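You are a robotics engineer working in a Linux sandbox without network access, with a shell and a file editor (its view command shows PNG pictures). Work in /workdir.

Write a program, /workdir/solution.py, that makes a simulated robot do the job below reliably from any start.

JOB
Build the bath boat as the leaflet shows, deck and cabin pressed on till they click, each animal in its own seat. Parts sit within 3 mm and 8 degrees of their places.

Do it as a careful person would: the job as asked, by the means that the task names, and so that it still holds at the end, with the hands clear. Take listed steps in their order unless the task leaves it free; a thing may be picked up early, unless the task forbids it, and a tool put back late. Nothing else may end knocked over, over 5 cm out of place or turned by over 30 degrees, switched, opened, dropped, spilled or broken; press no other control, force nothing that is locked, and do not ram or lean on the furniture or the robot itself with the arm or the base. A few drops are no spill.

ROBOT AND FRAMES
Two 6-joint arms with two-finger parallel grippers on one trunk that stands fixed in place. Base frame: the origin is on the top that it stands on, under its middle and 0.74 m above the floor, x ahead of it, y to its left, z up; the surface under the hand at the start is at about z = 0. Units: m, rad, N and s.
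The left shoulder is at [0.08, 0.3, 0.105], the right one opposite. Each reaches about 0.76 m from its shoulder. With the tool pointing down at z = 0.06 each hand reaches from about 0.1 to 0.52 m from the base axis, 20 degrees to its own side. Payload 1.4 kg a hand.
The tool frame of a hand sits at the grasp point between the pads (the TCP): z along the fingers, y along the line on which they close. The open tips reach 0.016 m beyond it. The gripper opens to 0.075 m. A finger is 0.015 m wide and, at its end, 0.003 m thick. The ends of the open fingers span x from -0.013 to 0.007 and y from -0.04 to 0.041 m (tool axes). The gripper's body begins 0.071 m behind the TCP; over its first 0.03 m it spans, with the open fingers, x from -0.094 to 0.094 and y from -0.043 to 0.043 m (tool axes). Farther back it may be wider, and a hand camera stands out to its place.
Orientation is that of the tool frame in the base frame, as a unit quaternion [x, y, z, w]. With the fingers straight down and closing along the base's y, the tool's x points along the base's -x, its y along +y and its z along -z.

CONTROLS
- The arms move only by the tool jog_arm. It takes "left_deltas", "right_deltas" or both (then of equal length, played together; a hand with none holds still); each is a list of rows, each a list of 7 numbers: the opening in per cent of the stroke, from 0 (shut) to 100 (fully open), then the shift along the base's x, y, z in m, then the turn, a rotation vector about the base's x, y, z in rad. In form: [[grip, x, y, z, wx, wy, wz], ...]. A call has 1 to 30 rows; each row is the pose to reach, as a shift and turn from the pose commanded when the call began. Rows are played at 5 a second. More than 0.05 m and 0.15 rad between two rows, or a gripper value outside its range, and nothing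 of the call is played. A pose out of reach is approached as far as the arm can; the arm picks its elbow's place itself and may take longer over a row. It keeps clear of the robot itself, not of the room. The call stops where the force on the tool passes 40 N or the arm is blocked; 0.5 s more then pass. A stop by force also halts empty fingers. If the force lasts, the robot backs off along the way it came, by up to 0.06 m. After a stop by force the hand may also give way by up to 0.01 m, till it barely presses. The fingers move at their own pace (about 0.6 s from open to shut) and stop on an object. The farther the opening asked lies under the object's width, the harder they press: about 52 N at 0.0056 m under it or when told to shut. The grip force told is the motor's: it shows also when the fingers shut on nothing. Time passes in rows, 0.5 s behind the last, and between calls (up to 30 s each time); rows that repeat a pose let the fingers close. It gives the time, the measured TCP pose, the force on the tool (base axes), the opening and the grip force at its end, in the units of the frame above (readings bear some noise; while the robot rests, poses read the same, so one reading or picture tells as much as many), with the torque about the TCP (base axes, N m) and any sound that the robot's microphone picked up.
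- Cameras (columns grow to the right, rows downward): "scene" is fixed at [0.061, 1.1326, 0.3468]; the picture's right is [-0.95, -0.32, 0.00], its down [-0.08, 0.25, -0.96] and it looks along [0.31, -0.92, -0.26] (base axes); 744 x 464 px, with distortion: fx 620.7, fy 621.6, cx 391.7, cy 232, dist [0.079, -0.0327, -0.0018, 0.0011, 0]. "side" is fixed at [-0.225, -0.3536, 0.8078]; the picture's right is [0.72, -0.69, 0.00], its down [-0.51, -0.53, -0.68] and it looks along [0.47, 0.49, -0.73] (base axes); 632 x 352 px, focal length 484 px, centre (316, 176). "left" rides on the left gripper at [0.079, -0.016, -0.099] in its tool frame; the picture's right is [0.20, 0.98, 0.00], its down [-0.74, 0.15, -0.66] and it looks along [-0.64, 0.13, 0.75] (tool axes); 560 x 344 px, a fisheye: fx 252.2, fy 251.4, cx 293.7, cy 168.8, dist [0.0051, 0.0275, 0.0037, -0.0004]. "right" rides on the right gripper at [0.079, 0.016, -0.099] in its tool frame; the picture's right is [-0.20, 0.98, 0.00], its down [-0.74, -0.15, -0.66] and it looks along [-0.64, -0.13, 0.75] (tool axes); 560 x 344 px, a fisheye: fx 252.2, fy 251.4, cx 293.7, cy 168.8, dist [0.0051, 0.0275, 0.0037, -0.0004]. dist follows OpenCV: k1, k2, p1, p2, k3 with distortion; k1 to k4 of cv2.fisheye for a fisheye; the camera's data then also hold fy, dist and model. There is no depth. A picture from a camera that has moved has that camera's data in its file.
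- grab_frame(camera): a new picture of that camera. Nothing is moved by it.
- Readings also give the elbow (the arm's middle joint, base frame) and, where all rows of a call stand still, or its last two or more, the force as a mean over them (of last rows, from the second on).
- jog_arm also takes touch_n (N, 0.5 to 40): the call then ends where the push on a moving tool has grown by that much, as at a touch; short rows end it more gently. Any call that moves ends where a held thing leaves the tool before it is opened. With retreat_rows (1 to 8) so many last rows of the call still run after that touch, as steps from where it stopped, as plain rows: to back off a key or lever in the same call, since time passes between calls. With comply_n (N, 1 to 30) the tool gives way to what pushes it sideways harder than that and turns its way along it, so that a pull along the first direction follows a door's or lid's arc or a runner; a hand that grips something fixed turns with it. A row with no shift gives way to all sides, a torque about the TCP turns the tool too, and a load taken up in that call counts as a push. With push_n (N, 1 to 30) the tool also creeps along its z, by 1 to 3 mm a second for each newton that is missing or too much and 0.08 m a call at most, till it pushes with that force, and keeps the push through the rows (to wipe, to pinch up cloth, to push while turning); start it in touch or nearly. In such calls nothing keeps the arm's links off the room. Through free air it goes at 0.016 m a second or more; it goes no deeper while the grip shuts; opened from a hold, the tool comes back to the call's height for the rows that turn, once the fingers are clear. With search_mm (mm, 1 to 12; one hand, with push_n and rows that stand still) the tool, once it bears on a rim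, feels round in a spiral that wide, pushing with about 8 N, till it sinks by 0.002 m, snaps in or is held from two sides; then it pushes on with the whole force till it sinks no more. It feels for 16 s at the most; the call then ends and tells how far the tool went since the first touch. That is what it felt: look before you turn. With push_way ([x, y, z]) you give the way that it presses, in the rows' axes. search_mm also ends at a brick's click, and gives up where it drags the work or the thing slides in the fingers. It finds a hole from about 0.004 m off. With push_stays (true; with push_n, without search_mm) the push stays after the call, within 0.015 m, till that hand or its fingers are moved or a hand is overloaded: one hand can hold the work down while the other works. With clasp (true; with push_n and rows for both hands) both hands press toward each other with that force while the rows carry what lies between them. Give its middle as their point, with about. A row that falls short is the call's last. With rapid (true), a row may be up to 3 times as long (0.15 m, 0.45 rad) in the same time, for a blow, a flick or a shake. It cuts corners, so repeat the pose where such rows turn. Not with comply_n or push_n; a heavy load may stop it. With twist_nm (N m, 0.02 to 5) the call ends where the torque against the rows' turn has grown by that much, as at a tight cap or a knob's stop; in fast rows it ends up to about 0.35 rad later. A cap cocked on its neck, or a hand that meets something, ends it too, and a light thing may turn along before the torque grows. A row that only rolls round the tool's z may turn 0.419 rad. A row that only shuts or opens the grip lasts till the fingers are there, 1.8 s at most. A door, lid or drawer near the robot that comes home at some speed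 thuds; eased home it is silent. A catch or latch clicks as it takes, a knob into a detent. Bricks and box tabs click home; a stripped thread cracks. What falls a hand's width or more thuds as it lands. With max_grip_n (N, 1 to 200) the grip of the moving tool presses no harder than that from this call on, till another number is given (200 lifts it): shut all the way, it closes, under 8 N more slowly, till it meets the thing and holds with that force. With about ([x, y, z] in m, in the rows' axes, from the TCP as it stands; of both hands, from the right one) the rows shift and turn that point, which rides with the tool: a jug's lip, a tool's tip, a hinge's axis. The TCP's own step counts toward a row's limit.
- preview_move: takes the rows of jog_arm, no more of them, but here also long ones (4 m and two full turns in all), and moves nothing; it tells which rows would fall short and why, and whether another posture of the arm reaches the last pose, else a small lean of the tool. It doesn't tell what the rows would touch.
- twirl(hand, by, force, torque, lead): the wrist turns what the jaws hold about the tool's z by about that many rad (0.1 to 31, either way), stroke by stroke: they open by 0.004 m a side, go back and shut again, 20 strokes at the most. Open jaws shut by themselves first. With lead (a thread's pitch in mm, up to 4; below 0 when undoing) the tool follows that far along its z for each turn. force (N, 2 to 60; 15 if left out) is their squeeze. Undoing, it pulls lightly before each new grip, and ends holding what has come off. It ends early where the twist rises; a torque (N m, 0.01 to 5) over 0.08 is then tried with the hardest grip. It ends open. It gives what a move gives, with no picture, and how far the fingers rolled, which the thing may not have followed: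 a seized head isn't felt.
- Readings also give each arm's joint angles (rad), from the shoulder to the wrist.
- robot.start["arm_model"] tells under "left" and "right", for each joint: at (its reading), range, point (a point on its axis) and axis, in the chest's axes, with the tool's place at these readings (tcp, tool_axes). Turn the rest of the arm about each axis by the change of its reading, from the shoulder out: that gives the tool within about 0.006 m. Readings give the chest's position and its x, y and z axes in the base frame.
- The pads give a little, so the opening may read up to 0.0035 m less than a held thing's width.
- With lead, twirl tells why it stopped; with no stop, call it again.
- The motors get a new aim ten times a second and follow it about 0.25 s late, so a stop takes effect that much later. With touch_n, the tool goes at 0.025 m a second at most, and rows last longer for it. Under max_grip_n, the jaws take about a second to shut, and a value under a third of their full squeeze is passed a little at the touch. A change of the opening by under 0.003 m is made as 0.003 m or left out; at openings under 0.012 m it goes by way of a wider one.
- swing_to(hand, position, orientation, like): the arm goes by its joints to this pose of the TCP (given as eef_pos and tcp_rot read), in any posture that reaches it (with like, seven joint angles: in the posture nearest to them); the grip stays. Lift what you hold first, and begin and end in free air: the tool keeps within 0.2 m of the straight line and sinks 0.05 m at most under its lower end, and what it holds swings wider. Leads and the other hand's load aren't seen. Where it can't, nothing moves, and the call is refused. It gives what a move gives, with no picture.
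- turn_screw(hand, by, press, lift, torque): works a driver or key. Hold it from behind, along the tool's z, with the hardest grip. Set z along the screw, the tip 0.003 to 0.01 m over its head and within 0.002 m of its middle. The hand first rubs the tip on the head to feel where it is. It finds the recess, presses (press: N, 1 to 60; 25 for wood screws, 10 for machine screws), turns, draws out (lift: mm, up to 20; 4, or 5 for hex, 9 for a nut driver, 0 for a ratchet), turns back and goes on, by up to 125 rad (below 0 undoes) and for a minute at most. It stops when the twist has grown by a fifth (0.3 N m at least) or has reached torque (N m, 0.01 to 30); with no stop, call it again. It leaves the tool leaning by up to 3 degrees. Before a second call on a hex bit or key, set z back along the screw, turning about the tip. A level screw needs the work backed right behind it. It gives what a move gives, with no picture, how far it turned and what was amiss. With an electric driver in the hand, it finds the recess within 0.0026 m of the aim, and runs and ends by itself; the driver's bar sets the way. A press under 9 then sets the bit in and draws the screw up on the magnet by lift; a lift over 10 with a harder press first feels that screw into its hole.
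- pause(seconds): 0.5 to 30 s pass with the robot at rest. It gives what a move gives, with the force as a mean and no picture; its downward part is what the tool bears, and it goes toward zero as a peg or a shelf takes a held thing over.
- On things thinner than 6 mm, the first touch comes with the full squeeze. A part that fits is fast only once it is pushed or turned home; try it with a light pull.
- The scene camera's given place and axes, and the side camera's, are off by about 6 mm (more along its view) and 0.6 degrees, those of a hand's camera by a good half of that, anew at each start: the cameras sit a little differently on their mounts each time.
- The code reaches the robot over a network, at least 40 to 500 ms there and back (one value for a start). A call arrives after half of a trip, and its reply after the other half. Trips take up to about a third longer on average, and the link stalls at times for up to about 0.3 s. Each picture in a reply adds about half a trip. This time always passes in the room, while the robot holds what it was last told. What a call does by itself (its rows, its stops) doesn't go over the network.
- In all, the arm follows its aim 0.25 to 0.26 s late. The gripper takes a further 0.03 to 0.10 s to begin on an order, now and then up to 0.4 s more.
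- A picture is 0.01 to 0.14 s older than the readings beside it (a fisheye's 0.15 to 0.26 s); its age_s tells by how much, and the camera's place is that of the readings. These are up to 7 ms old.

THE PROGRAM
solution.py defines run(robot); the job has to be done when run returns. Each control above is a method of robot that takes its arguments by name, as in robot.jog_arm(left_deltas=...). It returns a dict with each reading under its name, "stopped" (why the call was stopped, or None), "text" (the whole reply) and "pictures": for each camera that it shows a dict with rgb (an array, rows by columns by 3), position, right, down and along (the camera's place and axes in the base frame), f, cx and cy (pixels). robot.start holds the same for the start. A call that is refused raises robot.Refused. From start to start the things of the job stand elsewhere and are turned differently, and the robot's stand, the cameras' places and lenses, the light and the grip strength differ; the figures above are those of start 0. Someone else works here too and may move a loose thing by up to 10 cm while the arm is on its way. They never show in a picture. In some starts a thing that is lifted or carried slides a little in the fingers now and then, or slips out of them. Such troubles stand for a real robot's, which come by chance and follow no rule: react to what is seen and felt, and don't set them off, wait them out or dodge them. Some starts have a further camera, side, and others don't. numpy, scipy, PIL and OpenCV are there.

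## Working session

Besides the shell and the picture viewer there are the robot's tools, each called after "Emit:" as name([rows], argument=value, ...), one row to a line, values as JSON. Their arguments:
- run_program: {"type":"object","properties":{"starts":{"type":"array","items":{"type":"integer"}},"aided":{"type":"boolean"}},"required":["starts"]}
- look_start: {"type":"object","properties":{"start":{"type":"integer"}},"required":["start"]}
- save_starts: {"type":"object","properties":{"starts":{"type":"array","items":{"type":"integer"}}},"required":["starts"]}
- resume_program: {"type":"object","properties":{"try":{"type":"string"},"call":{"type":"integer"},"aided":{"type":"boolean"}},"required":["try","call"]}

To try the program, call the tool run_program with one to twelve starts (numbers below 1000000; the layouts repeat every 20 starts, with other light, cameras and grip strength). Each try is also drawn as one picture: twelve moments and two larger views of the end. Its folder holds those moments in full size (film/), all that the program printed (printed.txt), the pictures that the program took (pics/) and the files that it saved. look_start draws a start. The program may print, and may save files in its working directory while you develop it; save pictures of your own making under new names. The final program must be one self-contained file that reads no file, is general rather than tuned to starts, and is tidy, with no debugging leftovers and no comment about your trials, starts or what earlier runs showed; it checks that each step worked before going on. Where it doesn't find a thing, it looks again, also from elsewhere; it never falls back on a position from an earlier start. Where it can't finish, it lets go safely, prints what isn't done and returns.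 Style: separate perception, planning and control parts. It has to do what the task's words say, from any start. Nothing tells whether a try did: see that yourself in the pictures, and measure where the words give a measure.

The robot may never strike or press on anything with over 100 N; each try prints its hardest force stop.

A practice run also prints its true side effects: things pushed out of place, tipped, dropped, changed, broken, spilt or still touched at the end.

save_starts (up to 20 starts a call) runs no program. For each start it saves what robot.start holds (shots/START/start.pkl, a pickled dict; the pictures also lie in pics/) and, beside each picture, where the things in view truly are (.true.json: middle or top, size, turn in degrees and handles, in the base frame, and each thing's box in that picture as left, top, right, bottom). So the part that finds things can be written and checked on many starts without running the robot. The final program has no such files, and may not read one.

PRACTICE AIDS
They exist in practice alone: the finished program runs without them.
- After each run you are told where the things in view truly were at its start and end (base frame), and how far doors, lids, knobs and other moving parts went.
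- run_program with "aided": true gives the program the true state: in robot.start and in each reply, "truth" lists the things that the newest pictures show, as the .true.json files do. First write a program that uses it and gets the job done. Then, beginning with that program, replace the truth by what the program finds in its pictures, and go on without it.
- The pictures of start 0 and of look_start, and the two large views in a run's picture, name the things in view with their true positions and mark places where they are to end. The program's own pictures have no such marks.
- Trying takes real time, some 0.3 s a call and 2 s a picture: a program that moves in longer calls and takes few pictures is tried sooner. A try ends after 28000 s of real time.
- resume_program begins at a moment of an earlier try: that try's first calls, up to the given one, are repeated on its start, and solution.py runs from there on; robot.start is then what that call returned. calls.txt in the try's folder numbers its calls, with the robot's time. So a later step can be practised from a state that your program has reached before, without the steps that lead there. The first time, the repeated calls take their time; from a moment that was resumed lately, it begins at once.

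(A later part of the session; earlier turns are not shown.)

```bash
cd /workdir/src; cat 50_driver.py 52_skills.py
```

```text
# ======================================================================================
# Control: the motors
# ======================================================================================


class Setback(Exception):
    """Something didn't go as planned; the step is taken up again from what is then seen."""

    def __init__(self, reason, gravity=1):
        super().__init__(reason)
        self.gravity = gravity


MISHAPS = (Setback, ValueError, IndexError, RuntimeError)  # with what a poor picture can lead to


class Driver:
    """Moves the arms through joint readings, commanding each joint ahead by its friction."""

    FRICTION = np.array([5.4, 7.6, 11.5, 1, 3.5, 9.3]) / 1000  # how far a joint trails its command
    LOAD_FRICTION = np.array([0, 1.36, 0, 6.5, 6.2, 0]) / 1000  # and how much more for each N m on it
    SAG = np.array([0, -2, -1.7, -8.5, 7.5, 0]) / 1000  # how far it trails whichever way it runs
    STIFFNESS = np.array([80, 80, 80, 10, 10, 10])  # N m / rad
    RUN_UP = np.array([9, 20, 18, 18, 12, 9]) / 1000  # how far a joint must run to stop as expected

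    def __init__(self, robot, world):
        self.robot, self.world = robot, world
        self.commands = {side: arm.joints for side, arm in world.arms.items()}
        self.grips = dict.fromkeys(SIDES, 100.0)
        self.ways = {side: np.zeros(6) for side in SIDES}  # the way in which each joint is driven
        self.runs = {side: np.ones(6) for side in SIDES}  # the same in the last approach
        self.sags = dict.fromkeys(SIDES, self.SAG)  # as learnt in this posture
        self.practice = dict.fromkeys(SIDES, 0)  # from how many approaches
        self.reply, self.heard = robot.start, ""

    def friction(self, arm):
        return self.FRICTION + self.LOAD_FRICTION * np.abs(arm.torques)

    def lead(self, arm, ways):
        """How far ahead of its goal each joint is commanded when it runs a given way."""
        return self.sags[arm.side] + ways * self.friction(arm)

    def look(self, camera):
        return self.world.observe(camera, self.robot.grab_frame(camera=camera)["pictures"][camera])

    def push_on(self, arm):
        """The force with which a resting tool presses down."""
        return self.reply.get(arm.side + "_mean force", self.reply[arm.side + "_wrist_force"])[2]

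    def send(self, arm, commands):
        """Play joint commands; a stop before their end is a setback."""
        if np.isnan(commands).any():
            raise Setback("a pose is out of reach")
        rows = [self.commands[arm.side]]
        for command in commands:
            rows += list(self._steps(arm.sign, rows[-1], command))
        for begin in range(1, len(rows), 20):
            tools = ideal_tool(arm.sign, np.array(rows[begin - 1:begin + 20]))
            deltas = np.c_[np.full(len(tools) - 1, self.grips[arm.side]), difference(tools[1:], tools[0])]
            try:
                self.reply = self.robot.jog_arm(**{arm.side + "_deltas": deltas.tolist()})
            except self.robot.Refused as refusal:
                raise Setback(f"a move of the {arm.side} arm was refused") from refusal
            self.heard += str(self.reply.get("heard", ""))
            self.commands[arm.side] = rows[begin + len(deltas) - 1]
            self._take_reply(arm)

    def _take_reply(self, arm):
        """Keep track of what the arms are commanded to, also where a move didn't run to its end."""
        joints, asked = World.joints_in(self.reply, arm.side), self.commands[arm.side]
        if self.reply["stopped"]:
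            self.commands = {side: World.joints_in(self.reply, side) for side in SIDES}
        elif "out of reach" in self.reply["text"]:
            self.commands[arm.side] = np.clip(asked, joints + self.lead(arm, -1), joints + self.lead(arm, 1))
        self.world.read(self.reply, self.commands)
        if arm.held and arm.width < arm.grip - 3 * MM:
            raise Setback(f"the {arm.held.name} has slipped out")
        if self.reply["stopped"]:
            raise Setback(f"the {arm.side} arm was stopped")
        if np.abs(asked - self.commands[arm.side]).max() > 0.02:
            arm.balks.append(joints)
            raise Setback(f"the {arm.side} arm fell short", 0.5)

    @staticmethod
    def _steps(sign, start, end):
        for count in itertools.count(2):
            rows = np.linspace(start, end, count)
            tools = ideal_tool(sign, rows)
            steps = difference(tools[1:], tools[:-1])
            if norm(steps[:, :3]).max() < 0.042 and norm(steps[:, 3:]).max() < 0.125:
                return rows[1:]

    def follow(self, arm, rows):
        """Move through rows of readings."""
        ways, commands = self.ways[arm.side], []
        for step, row in zip(np.diff(rows, axis=0, prepend=arm.joints[None]), rows):
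            ways[:] = np.where(np.abs(step) > 1e-4, np.sign(step), ways)
            commands.append(row + self.lead(arm, ways))
        self.send(arm, commands + commands[-1:])

    def travel(self, arm, goal, floor):
        """Go to a posture round all that is in the way. Tells whether there was a way."""
        room = Room.as_it_is(self.world, arm)
        for margin in (0.02, 0.012, 0.006, 0.003) if np.isfinite(goal).all() else ():
            route = room.route(arm.joints, goal, floor * margin / 0.02, margin)
            if route is not None:
                self.sags[arm.side], self.practice[arm.side] = self.SAG, 0
                self.follow(arm, np.concatenate([np.linspace(a, b, int(norm((b - a) * JOINT_PACE) / 0.04) + 2)[1:]
                                                 for a, b in zip(route, route[1:])]))
                return True
        return False

    @staticmethod
    def line(arm, start, end, shares, ways):
        """The readings that take the tool along a straight line."""
        step = difference(end, start)
        return np.array([arm.fine_joints_for(nudge(start, share * step), ways) for share in shares])

    def glide(self, arm, end):
        """Move the tool in a straight line from where it is."""
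        count = int(norm(end[:3, 3] - arm.frame[:3, 3]) / 0.007) + 2
        shares = np.r_[0, 0.02, np.linspace(0, 1, count)[1:]]
        rows = self.line(arm, arm.frame, end, shares, arm.drive)
        self.follow(arm, (rows - np.outer(1 - shares, rows[0] - arm.joints))[1:])

    def approach(self, arm, start, end, straight=0.0, learn=True):
        """Ease from `start` to `end`, each joint running one way, and learn from where it stops.

        Joints that have little to do take a run-up, which is over `straight` before the end.
        """
        side, length = arm.side, norm(end[:3, 3] - start[:3, 3])
        rates = (arm.joints_for(end) - arm.joints_for(start)) / length
        self.runs[side] = ways = np.where(np.abs(rates) > 0.15, np.sign(rates), self.runs[side])
        times = np.linspace(0, 1, int(length / 0.007) + 7)
        shares = times ** 2 * (3 - 2 * times)
        rows = self.line(arm, start, end, shares, ways)
        run_up = np.maximum(self.RUN_UP - ways * (rows[-1] - rows[0]), 0)
        rows -= np.outer(np.maximum(1 - shares / (1 - straight / length), 0), ways * run_up)
        rows = ways * np.minimum.accumulate((ways * rows)[::-1])[::-1]
        count = int(norm(start[:3, 3] - arm.frame[:3, 3]) / 0.008) + 1
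        back = self.line(arm, arm.frame, start, np.arange(1, count) / count, -ways).reshape(-1, 6)
        self.ways[side] = ways.copy()
        self.send(arm, [*(back + self.lead(arm, -ways * (np.abs(rates) > 0.15))),
                        *(rows[0] + self.lead(arm, share * ways) for share in (-1, -1, 0.5)),
                        *(np.r_[rows[1:], rows[-1:]] + self.lead(arm, ways))])
        if learn:
            self.practice[side] += 1
            overrun = np.clip(arm.joints - rows[-1], -0.02, 0.02)
            note("overrun", (overrun * 1000).round(), ways, show6(joint_twists(arm.sign, arm.links) @ overrun))
            chance = np.clip(overrun, -0.006, 0.006) * min(1 - 1 / (1 + self.practice[side]), 0.65)
            self.sags[side] = self.sags[side] - overrun + chance

    def carry_on(self, arm, start, end):
        """Go on along the line of the last approach, into touch or not."""
        ways = self.runs[arm.side]
        count = int(norm(end[:3, 3] - start[:3, 3]) / 0.002) + 2
        rows = self.line(arm, start, end, np.r_[np.linspace(0, 1, count)[1:], 1, 1], ways)
        self.send(arm, rows + self.lead(arm, ways))

    def press(self, arm, point, force):
        """Bear straight down through a point, commanding each joint ahead by its share of the load."""
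        load = -force * UP
        torques = np.r_[load, np.cross(point - arm.links[6, :3, 3], load)] @ joint_twists(arm.sign, arm.links)
        bend = torques / self.STIFFNESS
        goal = arm.joints + bend + self.lead(arm, np.clip(bend / self.friction(arm), -1, 1))
        self.send(arm, [*np.linspace(self.commands[arm.side], goal, 4)[1:], goal, goal])

    def relax(self, arm):
        """Stop pressing, and stay."""
        self.ways[arm.side] = np.zeros(6)
        self.send(arm, np.linspace(self.commands[arm.side], arm.joints + self.lead(arm, 0), 3)[1:])

    def set_fingers(self, arm, width):
        self.grips[arm.side] = float(np.clip(100 * width / STROKE, 0, 100))
        self.send(arm, [self.commands[arm.side]])
# ======================================================================================
# Control: looking, picking and placing
# ======================================================================================


class Worker:
    """The skills of the two hands, each checked by their cameras."""

    def __init__(self, robot):
        self.world = World(robot.start)
        self.driver, self.scout = Driver(robot, self.world), Scout(self.world)
        for name, picture in sorted(robot.start["pictures"].items(), key=lambda item: item[0] in SIDES):
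            self.scout.take_in(self.world.observe(name, picture))

    def look(self, arm):
        look = self.driver.look(arm.side)
        self.scout.take_in(look)
        return look

    def sight(self, arm, thing, surely=False):
        """Look, and tell whether some of a thing is seen. That it is gone is a setback."""
        seen = any(other.root is thing.root for other in self.look(arm).fits)
        if not thing.root.found or surely and not seen:
            self.scout.renew(thing.frame[:3, 3])
            raise Setback(f"the {thing.name} isn't seen where it was")
        return seen

    def visit(self, views):
        """Take a picture from the best of the views that can be got to."""
        for _, arm, joints in views[:6]:
            if self.driver.travel(arm, joints, SAFE_HEIGHT):
                if arm.width < STROKE / 2:
                    self.driver.set_fingers(arm, STROKE)
                return self.look(arm)
        return None

    def survey(self, wanted, most=30):
        """Look over the table until the wanted parts are found or nothing is left to see."""
        for _ in range(most):
            if all(part.found for part in wanted):
                return
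            views = self.scout.next_views()
            if not views or views[0][0] < 4 or self.visit(views) is None:
                return

    def examine(self, parts):
        """Take a picture of some parts from a new side."""
        points = np.array([carry(part.frame, part.mesh.middle) for part in parts])
        return self.visit(self.scout.views_of(points, np.ones(len(points))))

    def park(self, arm, other_links):
        """Fold an arm where it leaves room for the other one."""
        for joints in waiting_postures(self.world, arm, other_links)[:40:5]:
            if self.driver.travel(arm, joints, SAFE_HEIGHT):
                return

    def make_way(self, arm, other_links):
        room = Room(self.world, arm, arm.width, without=self.world.things)
        room.avoid(other_links)
        if np.min(arm.sign * arm.links[3:, 1, 3]) < 0.2 or room.clearance(arm.joints[None])[0] < 0.02:
            self.park(arm, other_links)

    def reach(self, arm, tool, floor):
        goal = arm.joints_for(tool)
        if np.isnan(goal).any():
            raise Setback("a pose is out of reach")
        self.make_way(self.world.other(arm), arm.links_at(goal))
        if not self.driver.travel(arm, goal, floor):
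            raise Setback(f"the {arm.side} arm finds no way")

    def withdraw(self, arm):
        """Get some room: lift a load straight up, or draw empty fingers back."""
        way = UP if arm.held else -arm.frame[:3, 2]
        distance = Room.as_it_is(self.world, arm).way_out(arm.frame, way, LIFT)
        if distance > 0:
            self.driver.glide(arm, shift(*way * distance) @ arm.frame)
        if arm.held is None:
            self._get_clear(arm)

    def _get_clear(self, arm):
        """Where a straight line ends at the arm's reach, go on until the fingers are free to move."""
        postures = np.r_[[arm.joints], detours(arm.joints, arm.joints, 200)]
        gaps = np.min([Room(self.world, arm, width).clearance(postures) for width in (0, arm.width, STROKE)], 0)
        if gaps[0] < AMPLE:
            ways = norm((postures - arm.joints) * JOINT_PACE) - 10 * gaps.clip(max=LIFT)
            any(self.driver.travel(arm, joints, 0) for joints in postures[np.argsort(ways)[:3]])

    def open_hand(self, arm, width):
        """Set the empty fingers, and make sure that nothing gets between them."""
        self.driver.set_fingers(arm, width)
        if arm.width > width + 4 * MM:
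            self.driver.set_fingers(arm, STROKE)
            raise Setback("something is between the fingers")

    def pick(self, hop):
        part, arm, driver, grasps = hop.part, hop.arm, self.driver, grasps_of(hop.part.design)
        depth, width, planned = grasps.depths[hop.pick], grasps.widths[hop.pick], part.frame

        def tool(back=0.0):
            return backed(part.frame @ grasps.tools[hop.pick], back)

        self.open_hand(arm, width + PICK_SLACK)
        self.reach(arm, tool(depth + 2 * STANDOFF), TALLEST_PART + 0.01)
        self.sight(arm, part)
        for back in (depth + STANDOFF, 0, 0, 0):
            moved = difference(part.frame, planned)
            if norm(moved[:3]) > 0.02 or norm(moved[3:]) > 0.35:
                raise Setback(f"the {part.name} lies otherwise than planned for")
            driver.approach(arm, tool(max(back, depth) + STANDOFF), tool(back), max(depth + 3 * MM - back, 0))
            self.sight(arm, part, surely=back > 0)
            error = np.abs(difference(tool(), arm.frame).reshape(2, 3) @ arm.frame[:3, :3])
            note("pick error", show6(error.ravel()))
            if np.all(error < [(2 * MM, 2.5 * MM, 1.7 * MM), (3 * DEG,) * 3]):
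                break
        if norm(error[0]) > 4 * MM:
            raise Setback(f"the fingers don't get to the {part.name}")
        driver.set_fingers(arm, 0)
        note("width", arm.width, width)
        if not -4.5 * MM < arm.width - width < 2 * MM:
            part.loosen(part.play(5, 10))
            driver.set_fingers(arm, width + PICK_SLACK)
            raise Setback(f"the fingers missed the {part.name}")
        self.world.table.known = np.r_[self.world.table.known, part.footprint]
        self._take_hold(arm, part, grasps.pinch_of(hop.pick), grasps.tools[hop.pick])
        self.withdraw(arm)
        self.look(arm)
        note("in hand", show6(difference(invert(part.local), grasps.tools[hop.pick])))

    @staticmethod
    def _take_hold(arm, part, pinch, grasp):
        """Let a part ride on a hand whose pads have centred it and squared its faces."""
        point, closing = carry(part.frame, np.array(pinch.at) * MM), arm.frame[:3, 1]
        about_point = lever(arm.frame[:3, :3], part.frame[:3, 3] - point)
        part.loosen(about_point @ spread((0.4, 3, 0.3), (1.5, 0.7, 3)) @ about_point.T)
        part.taken_from = part.frame
        part.hand_to(arm, 0)
        part.touched, arm.held, arm.grip = False, part, arm.width
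        skew = np.cross(part.frame[:3, :3] @ grasp[:3, 1], closing)
        axes = [unit(np.cross(part.frame[:3, 2], closing))] + [part.frame[:3, 2]] * (pinch.ways != ANY_WAY)
        part.constrain(arm, np.array([np.r_[closing, np.cross(point - part.frame[:3, 3], closing)]]
                                     + [np.r_[0, 0, 0, axis] for axis in axes]),
                       np.r_[closing @ (arm.frame[:3, 3] - point), np.array(axes) @ skew],
                       [0.3 * MM] + [1.2 * DEG] * len(axes))

    def let_go(self, arm, parent):
        """Open as widely as there is room, and draw back."""
        part, arm.held = arm.held, None
        part.hand_to(parent, spread((0.6, 0.6, 1.2), 1.5))
        for slack in (PICK_SLACK, 0.008, RELEASE_SLACK):
            width = np.clip(arm.grip + slack + 1 * MM, 0.013, STROKE)
            if Room(self.world, arm, width, without=[part]).clearance(arm.joints[None])[0] > 2.5 * MM:
                break
        self.driver.set_fingers(arm, width)
        self.withdraw(arm)

    def put_down(self, hop):
        part, arm, driver, grasps = hop.part, hop.arm, self.driver, grasps_of(hop.part.design)
        site = hop.site @ grasps.tools[hop.place] @ invert(grasps.tools[hop.pick])

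        def tool(height):
            return raised(site, height) @ invert(part.local)

        self.reach(arm, tool(2 * LIFT), 0)
        self.look(arm)
        driver.approach(arm, tool(2 * LIFT), tool(LIFT))
        driver.approach(arm, tool(LIFT), tool(0), learn=False)
        for height in np.array([-2.5, -5, -7.5, -10]) * MM:
            driver.carry_on(arm, tool(height + 2.5 * MM), tool(height))
            note("put", show6(difference(part.frame, site)), driver.push_on(arm))
            if part.frame[2, 3] - site[2, 3] > height + 1.5 * MM:
                break
        else:
            raise Setback(f"nothing bears the {part.name}")
        driver.relax(arm)
        self.let_go(arm, None)
        if part.upright:
            part.lay(1, 2)
        else:
            part.loosen(spread(2, 4))
        self.sight(arm, part)


class Seating:
    """Gets a held part into its seat: lines it up by sight, and tries again where it meets a rim."""

    TRIES = 10

    def __init__(self, worker, hop):
        part = hop.part
        self.worker, self.world, self.driver = worker, worker.world, worker.driver
        self.part, self.arm, self.entry = part, hop.arm, part.design.entry * MM
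        self.base = self.world.parts[part.design.base]
        self.boat, tools = self.base.root, grasps_of(part.design).tools
        self.turn = tools[hop.place] @ invert(tools[hop.pick])
        self.aside = np.zeros(2)  # a deliberate offset, to feel for the way in
        room = Room(self.world, self.arm, self.arm.width, (part.mesh, part.local), self.world.arms.values())
        self.clear = self.entry + np.clip(room.way_out(self.tool(self.entry), UP, 6 * MM), 6 * MM, None)

    def tool(self, height):
        """The tool pose at which the part is that high over its seat."""
        return seat_of(self.world, self.part) @ shift(*self.aside, height) @ self.turn @ invert(self.part.local)

    def offset(self):
        return difference(invert(seat_of(self.world, self.part)) @ self.part.frame, shift(*self.aside) @ self.turn)

    def carry_out(self):
        worker, arm, planned = self.worker, self.arm, self.boat.frame
        self._find_boat()
        if norm(difference(self.boat.frame, planned) * [1, 1, 1, 0.1, 0.1, 0.1]) > 0.02:
            raise Setback("the boat has moved")
        self.driver.approach(arm, self.tool(self.clear + LIFT), self.tool(self.clear))
        for attempt in range(self.TRIES):
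            self.aside = max(attempt - 2, 0) ** 0.5 * 0.6 * MM * rot_z(2.4 * attempt)[:2, 0]
            self._line_up()
            if self._enter() and self._go_home():
                return self._leave()
            worker.withdraw(arm)
            self.boat.lay(0.5, 0.5)
            if attempt % 4 == 1:
                worker.examine([self.part])
        raise Setback(f"the {self.part.name} doesn't go in")

    def _find_boat(self):
        """Come over the seat with the boat seen anew, from the side if the load hides it."""
        over = self.tool(self.clear + LIFT)
        self.worker.reach(self.arm, over, 0)
        if self.worker.sight(self.arm, self.boat):
            return
        for side in BOTH:
            joints = self.arm.joints_for(shift(*self.boat.frame[:3, :3] @ (0, 0.05 * side, 0.02)) @ over)
            if self.driver.travel(self.arm, joints, 0) and self.worker.sight(self.arm, self.boat):
                return self.worker.reach(self.arm, self.tool(self.clear + LIFT), 0)
        self.worker.sight(self.arm, self.boat, surely=True)

    def _approach(self, height, learn):
        self.driver.approach(self.arm, self.tool(self.clear + LIFT), self.tool(height), self.clear - height, learn)

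    def _line_up(self):
        self.worker.sight(self.arm, self.boat)
        for _ in range(4):
            self._approach(self.entry + 3 * MM, learn=True)
            self.worker.sight(self.arm, self.boat)
            note("hover", show6(self.offset() - np.eye(6)[2] * self.entry), show6(np.sqrt(np.diag(self.world.belief.doubt(self.part.jacobian_against(self.base))))))
            if norm(self.offset()[:2]) < 0.9 * MM and norm(self.offset()[3:]) < 1.2 * DEG:
                return

    def _enter(self):
        """Lower the part a little way in, and tell whether it went."""
        self.boat.touched, self.driver.heard = True, ""
        self._approach(self.entry - 1 * MM, learn=False)
        self.driver.carry_on(self.arm, self.tool(self.entry - 1 * MM), self.tool(self.entry - 5 * MM))
        self.worker.sight(self.arm, self.boat)
        note("enter", show6(self.offset() - np.eye(6)[2] * self.entry), self.driver.push_on(self.arm))
        sunk = self.entry - self.offset()[2]
        return sunk > (1.3 if self.entry < 6 * MM else 2.2) * MM and norm(self.offset()[:2]) < 4 * MM

    def _go_home(self):
        """Lower the part to its seat; press one that has a catch until it is heard to click."""
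        self.driver.carry_on(self.arm, self.tool(self.entry - 5 * MM), self.tool(-2 * MM))
        note("home", show6(self.offset()), self.driver.push_on(self.arm), self.driver.heard)
        if not self.part.design.clicks:
            return True
        for force in (8, 13, 18, 23, 28, 32):
            self.driver.press(self.arm, carry(self.arm.frame, (0, 0, FINGER_TIP - 2 * MM)), force)
            note("press", force, show6(self.offset()), self.driver.reply[self.arm.side + "_mean force"], self.driver.reply[self.arm.side + "_wrist_torque"], self.driver.heard)
            if any(sound in self.driver.heard for sound in ("snap", "click")):
                return True
        self.driver.relax(self.arm)
        return False

    def _leave(self):
        self.driver.relax(self.arm)
        dragged = norm(self.offset()[:2]) / MM
        self.boat.lay(dragged / 2, dragged / 2)
        if self.part.design.turns != ROUND:
            self.part.rename_turn(invert(self.turn))
        self.worker.let_go(self.arm, self.base)
        self.boat.lay(0.7, 0.5)
```

```bash
cd /workdir/src; cat 60_job.py 46_scout.py 42_grasps.py
```

```text
# ======================================================================================
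# The job
# ======================================================================================


class Builder:
    """Goes through the leaflet's steps, and takes up again whatever goes wrong."""

    PATIENCE = 12  # how many setbacks one step may have

    def __init__(self, robot):
        self.worker = Worker(robot)
        self.world, self.driver = self.worker.world, self.worker.driver
        self.hull = self.world.parts["hull"]
        self.done, self.cleared = set(), set()
        self.setbacks = dict.fromkeys(self.world.parts.values(), 0)
        self.hop, self.streak = None, 0  # the hop under way, and how many have failed in a row

    @property
    def undone(self):
        return [part for part in self.world.parts.values() if part not in self.done]

    def build(self):
        while self.undone and self.setbacks[part := self.undone[0]] < self.PATIENCE:
            self.streak = 0 if self._attempt(self._advance, part) else self.streak + 1
            self._attempt(self._inspect, part)
        for arm in self.world.arms.values():
            self._wind_up(arm)

    def _attempt(self, action, part):
        """Do something for a step, and tell whether it went well."""
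        self.hop = None
        try:
            action(part)
            return True
        except MISHAPS as mishap:
            print(f"At the {part.name}: {mishap}.")
            note("mishap", "" if isinstance(mishap, Setback) else __import__("traceback").format_exc())
            self._recover()
            self._count_setback(part, getattr(mishap, "gravity", 1))
            return False

    def _count_setback(self, part, gravity):
        """With half the patience spent, a part may not lie as believed: it is sought afresh."""
        if part.loose and self.setbacks[part] < self.PATIENCE / 2 <= self.setbacks[part] + gravity:
            self._seek_anew(part)
        self.setbacks[part] += gravity

    def _seek_anew(self, part):
        part.lose()
        self.worker.scout.renew(part.frame[:3, 3])

    def _advance(self, part):
        """Make one hop that serves a step."""
        self.worker.survey(self.world.parts.values())
        self._find([self.hull] + [part] * (not part.seated))
        if part.seated:
            return self._verify(part)
        self.hop = hop = self._choose(part)
        note("==", part.name, hop and hop.part.name, hop and hop_text(self.world, hop.part, hop))
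        if hop is None and part is self.hull and not part.held:
            return self.done.add(part)
        if hop is None:
            self.worker.examine([part])
            raise Setback("no grasp is in reach", 3)
        if not hop.part.held:
            self.worker.pick(hop)
        if hop.site is None:
            Seating(self.worker, hop).carry_out()
            return self._verify(part, self.worker.look(hop.arm))
        self.worker.put_down(hop)
        self.setbacks[part] += 0.5
        if part is self.hull:
            self.done.add(part)
        elif hop.part is not part:
            self.cleared.add(hop.part)

    def _choose(self, part):
        """The hop for a step: with its own part, or with one that is, or will be, in the way."""
        world = self.world
        if part is self.hull:
            return plan_berth(world, part)
        others = [other for other in self.undone if other is not part]
        for other in others:
            if other.held:
                return plan_clearing(world, other)
        if part.held:
            return self.streak < 3 and plan_hop(world, part) or plan_clearing(world, part)
        movable = [other for other in others if other.loose and other not in self.cleared]
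        hops = itertools.chain((plan_clearing(world, other) for other in others
                                if other.perched or other in movable and boxed_in(world, other)),
                               (plan_hop(world, part) for _ in [0]),
                               (plan_clearing(world, other) for other in hindrances(world, part) if other in movable),
                               (plan_berth(world, self.hull) for _ in [0] if not world.parts["deck"].seated))
        return next(filter(None, hops), None)

    def _find(self, parts):
        for _ in range(2):
            self.worker.survey(parts)
            lost = [part for part in parts if not part.found]
            if not lost:
                return
            for part in lost:
                part.stray = 2.0
            self.worker.scout.renew()
        raise Setback(f"the {lost[0].name} isn't to be seen", 6)

    def _verify(self, part, look=None):
        """See that a part that has been let go sits as it should; a figure, from two sides."""
        figure = part.design.figure
        for attempt in range(4):
            seen = look is not None and part in look.fits
            note("seated", seen, show6(seat_error(self.world, part)))
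            if seen and sits_well(self.world, part) and attempt >= figure:
                axes = lever(seat_of(self.world, part)[:3, :3].T, np.zeros(3))[:5]
                part.constrain(part.parent, axes, -seat_error(self.world, part)[:5], [0.7 * MM] * 3 + [0.7 * DEG] * 2)
                return self.done.add(part)
            if attempt < 3:
                part.loosen(spread(0.5, (1, 1, 4)) if seen and attempt < figure else spread(1.5, 3))
                look = self.worker.examine([part])
        self._undo(part, seen)
        raise Setback(f"the {part.name} doesn't sit right", 0)

    def _inspect(self, _):
        """Look again at parts that pictures have spoken against, and at all of them in the end."""
        suspects = [part for part in self.world.parts.values() if part in self.done and part.seated
                    and part.parent is not self.hull and not part.design.clicks
                    and (part.denials > 1 or not self.undone)]
        for part in suspects:
            part.loosen(spread(1, 2))
            part.denials = min(part.denials, 1)
        for _ in range(3 * bool(suspects)):
            self.worker.examine(suspects)
        for part in suspects:
            note("inspect", part.name, part.denials, show6(seat_error(self.world, part)))
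            if part in self.done and (part.denials > 2 or not sits_well(self.world, part)):
                print(f"The {part.name} has left its seat.")
                self._undo(part, seen=part.denials <= 2)

    def _undo(self, part, seen):
        """Take a part, and all on it, for loose again."""
        for other in self.world.parts.values():
            if other.parent is part:
                self._undo(other, seen)
        self.done.discard(part)
        self.setbacks[part] += 2
        part.hand_to(None, 0)
        if not seen:
            self._seek_anew(part)

    def _recover(self):
        """Bring the hands into the open, with what they still hold."""
        if self.hop is not None:
            hop, grasps = self.hop, grasps_of(self.hop.part.design)
            gaps = np.minimum(*(grasps.gaps_from(grasps.tools[k]) for k in (hop.pick, hop.place)))
            hop.part.dislike[hop.arm.side] += 0.1 + 0.4 * np.exp(-gaps / 0.4)
        for arm in self.world.arms.values():
            with contextlib.suppress(*MISHAPS):
                self.driver.relax(arm)
            if arm.held and arm.width < arm.grip - 3 * MM:
                self._seek_anew(arm.held)
                arm.held = None
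            with contextlib.suppress(*MISHAPS):
                self.worker.withdraw(arm)
        if self.hull.touched:
            self.hull.lay(2, 2)

    def _wind_up(self, arm):
        """Put down what a hand still holds, at worst where it came from, and take the hand away."""
        for attempt in range(3):
            try:
                if part := arm.held:
                    hop = plan_clearing(self.world, part) if attempt < 2 else None
                    self.worker.put_down(hop or Hop(part, arm, 0, 0, part.taken_from, 0))
                return self.worker.park(arm, self.world.other(arm).links)
            except MISHAPS:
                self._recover()


def run(robot):
    builder = Builder(robot)
    builder.build()
    print("Not done: " + ", ".join(part.name for part in builder.undone) if builder.undone else "The boat is built.")
# ======================================================================================
# Planning: where to look and where to wait
# ======================================================================================

SAFE_HEIGHT = 0.1  # a hand above this clears every loose part, known or not


def random_postures(count, low, high):
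    """Joints with the bearing, shoulder, elbow, outward lean, side lean and roll within bounds."""
    joints = RANDOM.uniform(low, high, (count, 6))
    joints[:, 3] = np.pi - joints[:, 1] - joints[:, 2] - joints[:, 3]
    joints[:, 4] += np.pi / 2
    return joints[np.isfinite(strain(joints))]


def in_the_clear(world, room, joints):
    """Whether postures are fit to stay in: high enough, over the table and away from all things."""
    over_table = world.table.inside(room.arm.links_at(joints)[:, 6, :3, 3]) > 0
    return (room.heights(joints) > SAFE_HEIGHT) & over_table & (room.clearance(joints) > 0.02)


def waiting_postures(world, arm, other_links):
    """Folded postures that suit the other arm's next posture, those that leave most room first."""
    room = Room.as_it_is(world, arm)
    joints = np.r_[random_postures(400, (-2.0, -0.6, 1.7, 0, -0.1, -0.3), (2.0, -0.2, 2.3, 0.5, 0.1, 0.3)),
                   random_postures(200, (-2.3, -0.2, 1.0, 0, -0.1, -0.3), (0.5, 0.5, 2.0, 0.5, 0.1, 0.3))]
    joints = joints[in_the_clear(world, room, joints)]
    room.avoid(other_links)
    places = arm.links_at(joints)[:, 3:, :3, 3]
    inward = np.max(-arm.sign * places[..., 1], 1) + 0.15 * np.max(places[..., 0], 1)
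    return joints[np.argsort(inward + 0.1 * norm((joints - arm.joints) * JOINT_PACE) - 100 * room.clearance(joints).clip(max=0.02))]


class Scout:
    """Keeps track of the ground that is still to be looked over, and chooses viewpoints."""

    def __init__(self, world):
        self.world = world
        x, y = np.meshgrid(np.arange(-0.24, 0.85, 0.03), np.arange(-1.05, 1.06, 0.03))
        spots = np.c_[x.ravel(), y.ravel(), np.full(x.size, 0.015)]
        self.spots = spots[in_work_zone(spots)]
        self.need = np.ones(len(self.spots))
        self.eyes = []  # whence the pictures were taken

    def renew(self, around=None):
        """Make all ground worth another look, most of all around a point."""
        self.need = np.ones(len(self.spots))
        if around is not None:
            self.need += 12 * np.exp(-norm((self.spots - around)[:, :2]) / 0.08)

    def take_in(self, look):
        self.eyes.append(look.view.pose[:3, 3])
        sharpness = self._sharpness(look.view, carry(invert(look.view.pose), self.spots))
        if self.world.missing:
            shown = Backdrop(look.view, self.world.bodies()).shows(self.spots)
            self.need *= 1 - 0.75 * sharpness * np.where(shown, 1, 0.3)

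    @staticmethod
    def _sharpness(view, points):
        """How well points in a camera's frame would show, from 0 to 1."""
        scale = view.focal[0] / np.maximum(norm(points), 0.01) * MM
        return view.shows(view.project(points), 25) * (points[..., 2] > 0) * np.clip(2 * scale - 0.7, 0, 1)

    def next_views(self):
        """Views of the ground that most needs it, and of the unsure sightings of missing parts."""
        world = self.world
        likely = (world.table.inside(self.spots) > -0.06) & (world.before_wall(self.spots) > 0)
        wanted = [world.whole_mesh(part) for part in world.missing]
        guesses = [guess.frame[:3, 3] for guess in world.guesses if guess.mesh in wanted]
        return self.views_of(np.concatenate([self.spots[likely], np.reshape(guesses, (-1, 3))]),
                             np.r_[self.need[likely], np.full(len(guesses), 25)])

    def views_of(self, points, weights, arms=None):
        """Arms with postures from which weighted points show well, each with its worth, best first."""
        views = []
        for arm in arms or [arm for arm in self.world.arms.values() if arm.held is None]:
            camera = self.world.cameras[arm.side]
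            joints = random_postures(1500, (-2.4, -0.5, 0.7, -0.2, -0.5, -1.8), (2.4, 0.9, 2.2, 0.8, 0.5, 1.8))
            tools = arm.links_at(joints)[:, 6]
            level = np.abs(tools[:, 2, 3] - SAFE_HEIGHT - 0.08) < 0.06
            joints, eyes = joints[level], tools[level] @ camera.local
            seen, novelty = carry(invert(eyes), points), norm(eyes[:, None, :3, 3] - self.eyes[-4:]).min(1)
            fingers = Backdrop(camera.view, [(gripper_mesh(STROKE), camera.view.pose @ invert(camera.local))])
            worth = (self._sharpness(camera.view, seen) * fingers.locate(seen)[2]) @ weights
            worth *= np.minimum(novelty / 0.1, 1) / (1 + 0.6 * norm((joints - arm.joints) * JOINT_PACE))
            best = np.argsort(-worth)[:60]
            best = best[in_the_clear(self.world, Room.as_it_is(self.world, arm), joints[best])]
            views += [(worth[k], arm, joints[k]) for k in best]
        return sorted(views, key=lambda view: -view[0])
# ======================================================================================
# Planning: grasps
# ======================================================================================


@dataclasses.dataclass
class Pinch:
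    """Two opposite faces of a part that the pads can hold. Lengths are in mm."""

    at: tuple  # the point between the pads
    width: float
    ways: tuple  # the headings (degrees) of the line along which the fingers may close
    depths: tuple  # how far the fingertips may go past that point, the best first
    cost: float = 0.0
    seats: bool = True  # whether it is fit to put the part into its seat


ACROSS, ALONG, ANY_WAY = (90, 270), (0, 180), tuple(range(0, 360, 15))
ANIMAL_PINCHES = [Pinch((0, 0, 15), 23.6, ANY_WAY, (5, 2)), Pinch((0, 0, 35.7), 24.1, ANY_WAY, (7, 3), 1.5)]
FUNNEL_PINCHES = [Pinch((0, 0, 29), 18.5, ANY_WAY, (10, 5, 2)), Pinch((0, 0, 16), 17.5, ANY_WAY, (5,), 0.3)]
PINCHES = {
    "hull": [Pinch((9.1, 0, 8), 24.5, ACROSS, (2.5,)), Pinch((9.1, 0, 8), 50, ALONG, (2.5,), 0.3)],
    "ballast": [Pinch((0, 0, 11), 17, ACROSS, (3, 1), 0.1), Pinch((0, 0, 11), 43.2, ALONG, (3, 1), 0.4)]
    + [Pinch((s * 16, 0, 11), 17, ACROSS, (3, 1), 1.5, False) for s in BOTH],
    "wheel": [Pinch((0, 0, 38.5), 42, ACROSS, (5, 3))]
    + [Pinch((0, s * 31, 22.5), 11.8, ALONG, (6,), 1.0) for s in BOTH],
    "deck": [Pinch((-22, 0, 15), 39.4, (90,), (4, 3)), Pinch((-22, 0, 15), 39.4, (270,), (4, 3), 1.5),
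             Pinch((-38.2, 0, 15), 51.6, ALONG, (4, 3), 0.4)]
    + [Pinch((x, y, 13), 30.6, ANY_WAY, (2.5,), 1.2 + x / 50, False) for x, y in SEATS.values()],
    "hood": [Pinch((0, y, 9), 51.8, ALONG, (6, 3), abs(y) / 30) for y in (0, -20, 20, -35, 35)],
    "cabin": [Pinch((0, 0, 24), 47.8, ACROSS, (8, 3)), Pinch((0, 0, 24), 59.8, ALONG, (8, 3), 0.2)],
    "roof": [Pinch((x, 0, 8.7), 53.6, ACROSS, (5,), abs(x) / 20) for x in (0, -20, 20)]
    + [Pinch((0, y, 8.7), 67.8, ALONG, (5,), 0.6 + abs(y) / 20) for y in (0, -15, 15)]
    + [Pinch((s * 22.1, 0, 18), 9.6, ANY_WAY, (5, 2), 1.5) for s in BOTH],
    "aft funnel": FUNNEL_PINCHES,
    "fore funnel": FUNNEL_PINCHES,
    "mast": [Pinch((0, 0, 8), 17.6, ANY_WAY, (4,)), Pinch((0, 0, 43), 6.8, ANY_WAY, (6,), 0.2),
             Pinch((0, 0, 32), 6.8, ANY_WAY, (6, 0), 0.2)],
    "lifebuoy": [Pinch((0, 0, 5), 31.6, ANY_WAY, (3, 1.5, 0))],
    "lion": ANIMAL_PINCHES + [Pinch((-2, 0, 35.7), 35, ACROSS, (6, 3), 2.0, False)],
    "giraffe": ANIMAL_PINCHES[:1] + [Pinch((0, 0, 57.6), 24.1, ANY_WAY, (7, 3), 1.5),
                                     Pinch((0, 0, 38), 13, ANY_WAY, (5,), 2.0, False)],
    "fox": ANIMAL_PINCHES,
}
SLEWS = {"mast": (-14, 0, 14)}  # a flag needs room on both sides: a touch would turn its mast
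LEANS = [*range(-180, 180, 10), -65, -55, -45, 45, 55]  # degrees about the line of closing
PICK_SLACK, RELEASE_SLACK = 0.011, 0.005  # how much wider than a part the fingers open


def in_fingers_way(points, width):
    """Which points, in the tool's frame, the fingers would sweep over as they close to `width`."""
    x, y, z = np.moveaxis(points / MM, -1, 0)
    levels, *columns = np.transpose(FINGER_SECTIONS)
    front, back, inner, outer, _ = (np.interp(z, levels, column) for column in columns)
    aside, margin = np.abs(y) - width / MM / 2, np.clip(0.2 * (levels[-1] - z) - 1, 0, 4)
    return ((z < levels[-1]) & (x > back - margin) & (x < front + margin)
            & (aside > inner + 2) & (aside < outer + PICK_SLACK / MM / 2 + margin))


class Grasps:
    """All the ways to hold a part: tool poses in its frame, with their widths and costs.

    Grasps that the part's symmetry makes alike share a family. A grasp's depth is how far the
    fingers reach past the part's near end.
    """

    def __init__(self, design):
        self.pinches = PINCHES[design.name]
        tools, widths, costs, kinds = [], [], [], []
        for number, pinch in enumerate(self.pinches):
            period = 360 if any(pinch.at[:2]) else 360 // (design.turns or 360)
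            for way, lean, depth in itertools.product(pinch.ways, LEANS, pinch.depths):
                turn = rot_z((way - 90) * DEG) @ rot_y(lean * DEG) @ DOWN
                lowest = min(turn[2, 2] * depth - 6 * abs(turn[2, 0]), -depth)
                at = (pinch.at - UP * (lowest + depth)) * MM
                tools.append(pose(turn, at) @ shift(z=depth * MM - FINGER_TIP))
                widths.append(pinch.width * MM)
                costs.append(pinch.cost + 0.06 * (pinch.depths[0] - depth))
                kinds.append((number, lean, depth, way % period))
        tools, widths = np.array(tools), np.array(widths)
        slews = np.array(SLEWS.get(design.name, [0])) * DEG
        skin = carry(pose(rot_z(slews)), probes_on(design.mesh, 2.5, 0)[:, :3]).reshape(-1, 3)
        fitting = design.mesh.distance(carry(tools, PALM_PROBES[:, :3])).min(1) > 0
        for k in np.flatnonzero(fitting):
            fitting[k] = not in_fingers_way(carry(invert(tools[k]), skin), widths[k]).any()
        self.tools, self.widths, self.costs = tools[fitting], widths[fitting], np.array(costs)[fitting]
        self.kinds = np.array(kinds)[fitting]
        self.families = np.unique(self.kinds, axis=0, return_inverse=True)[1].ravel()
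        points = carry(invert(self.tools), load_probes(design.mesh)[:, :3])
        ahead = (np.abs(points[..., 0] + 0.005) < 0.03) & (np.abs(points[..., 1]) < self.widths[:, None] / 2 + 0.02)
        self.depths = FINGER_TIP - np.where(ahead, points[..., 2], 0.01).min(1)

    def clear_table(self, frame):
        """Which grasps keep the hand above the table while the part has this pose."""
        tools, probes = frame @ self.tools, np.r_[finger_probes(self.widths.min()), PALM_PROBES, camera_probes(0)]
        return np.min(tools[:, 2, :3] @ probes[:, :3].T - probes[:, 3], 1) + tools[:, 2, 3] > TIGHT

    def shared(self, costs):
        """For each grasp, the least cost in its family."""
        least = np.full(self.families.max() + 1, np.inf)
        np.minimum.at(least, self.families, costs)
        return least[self.families]

    def pinch_of(self, index):
        return self.pinches[int(self.kinds[index, 0])]

    def gaps_from(self, tool):
        """How unlike a tool pose each grasp is; a centimetre counts as much as 0.2 rad."""
        return norm(difference(self.tools, tool) * [20, 20, 20, 1, 1, 1])


grasps_of = functools.cache(Grasps)
```

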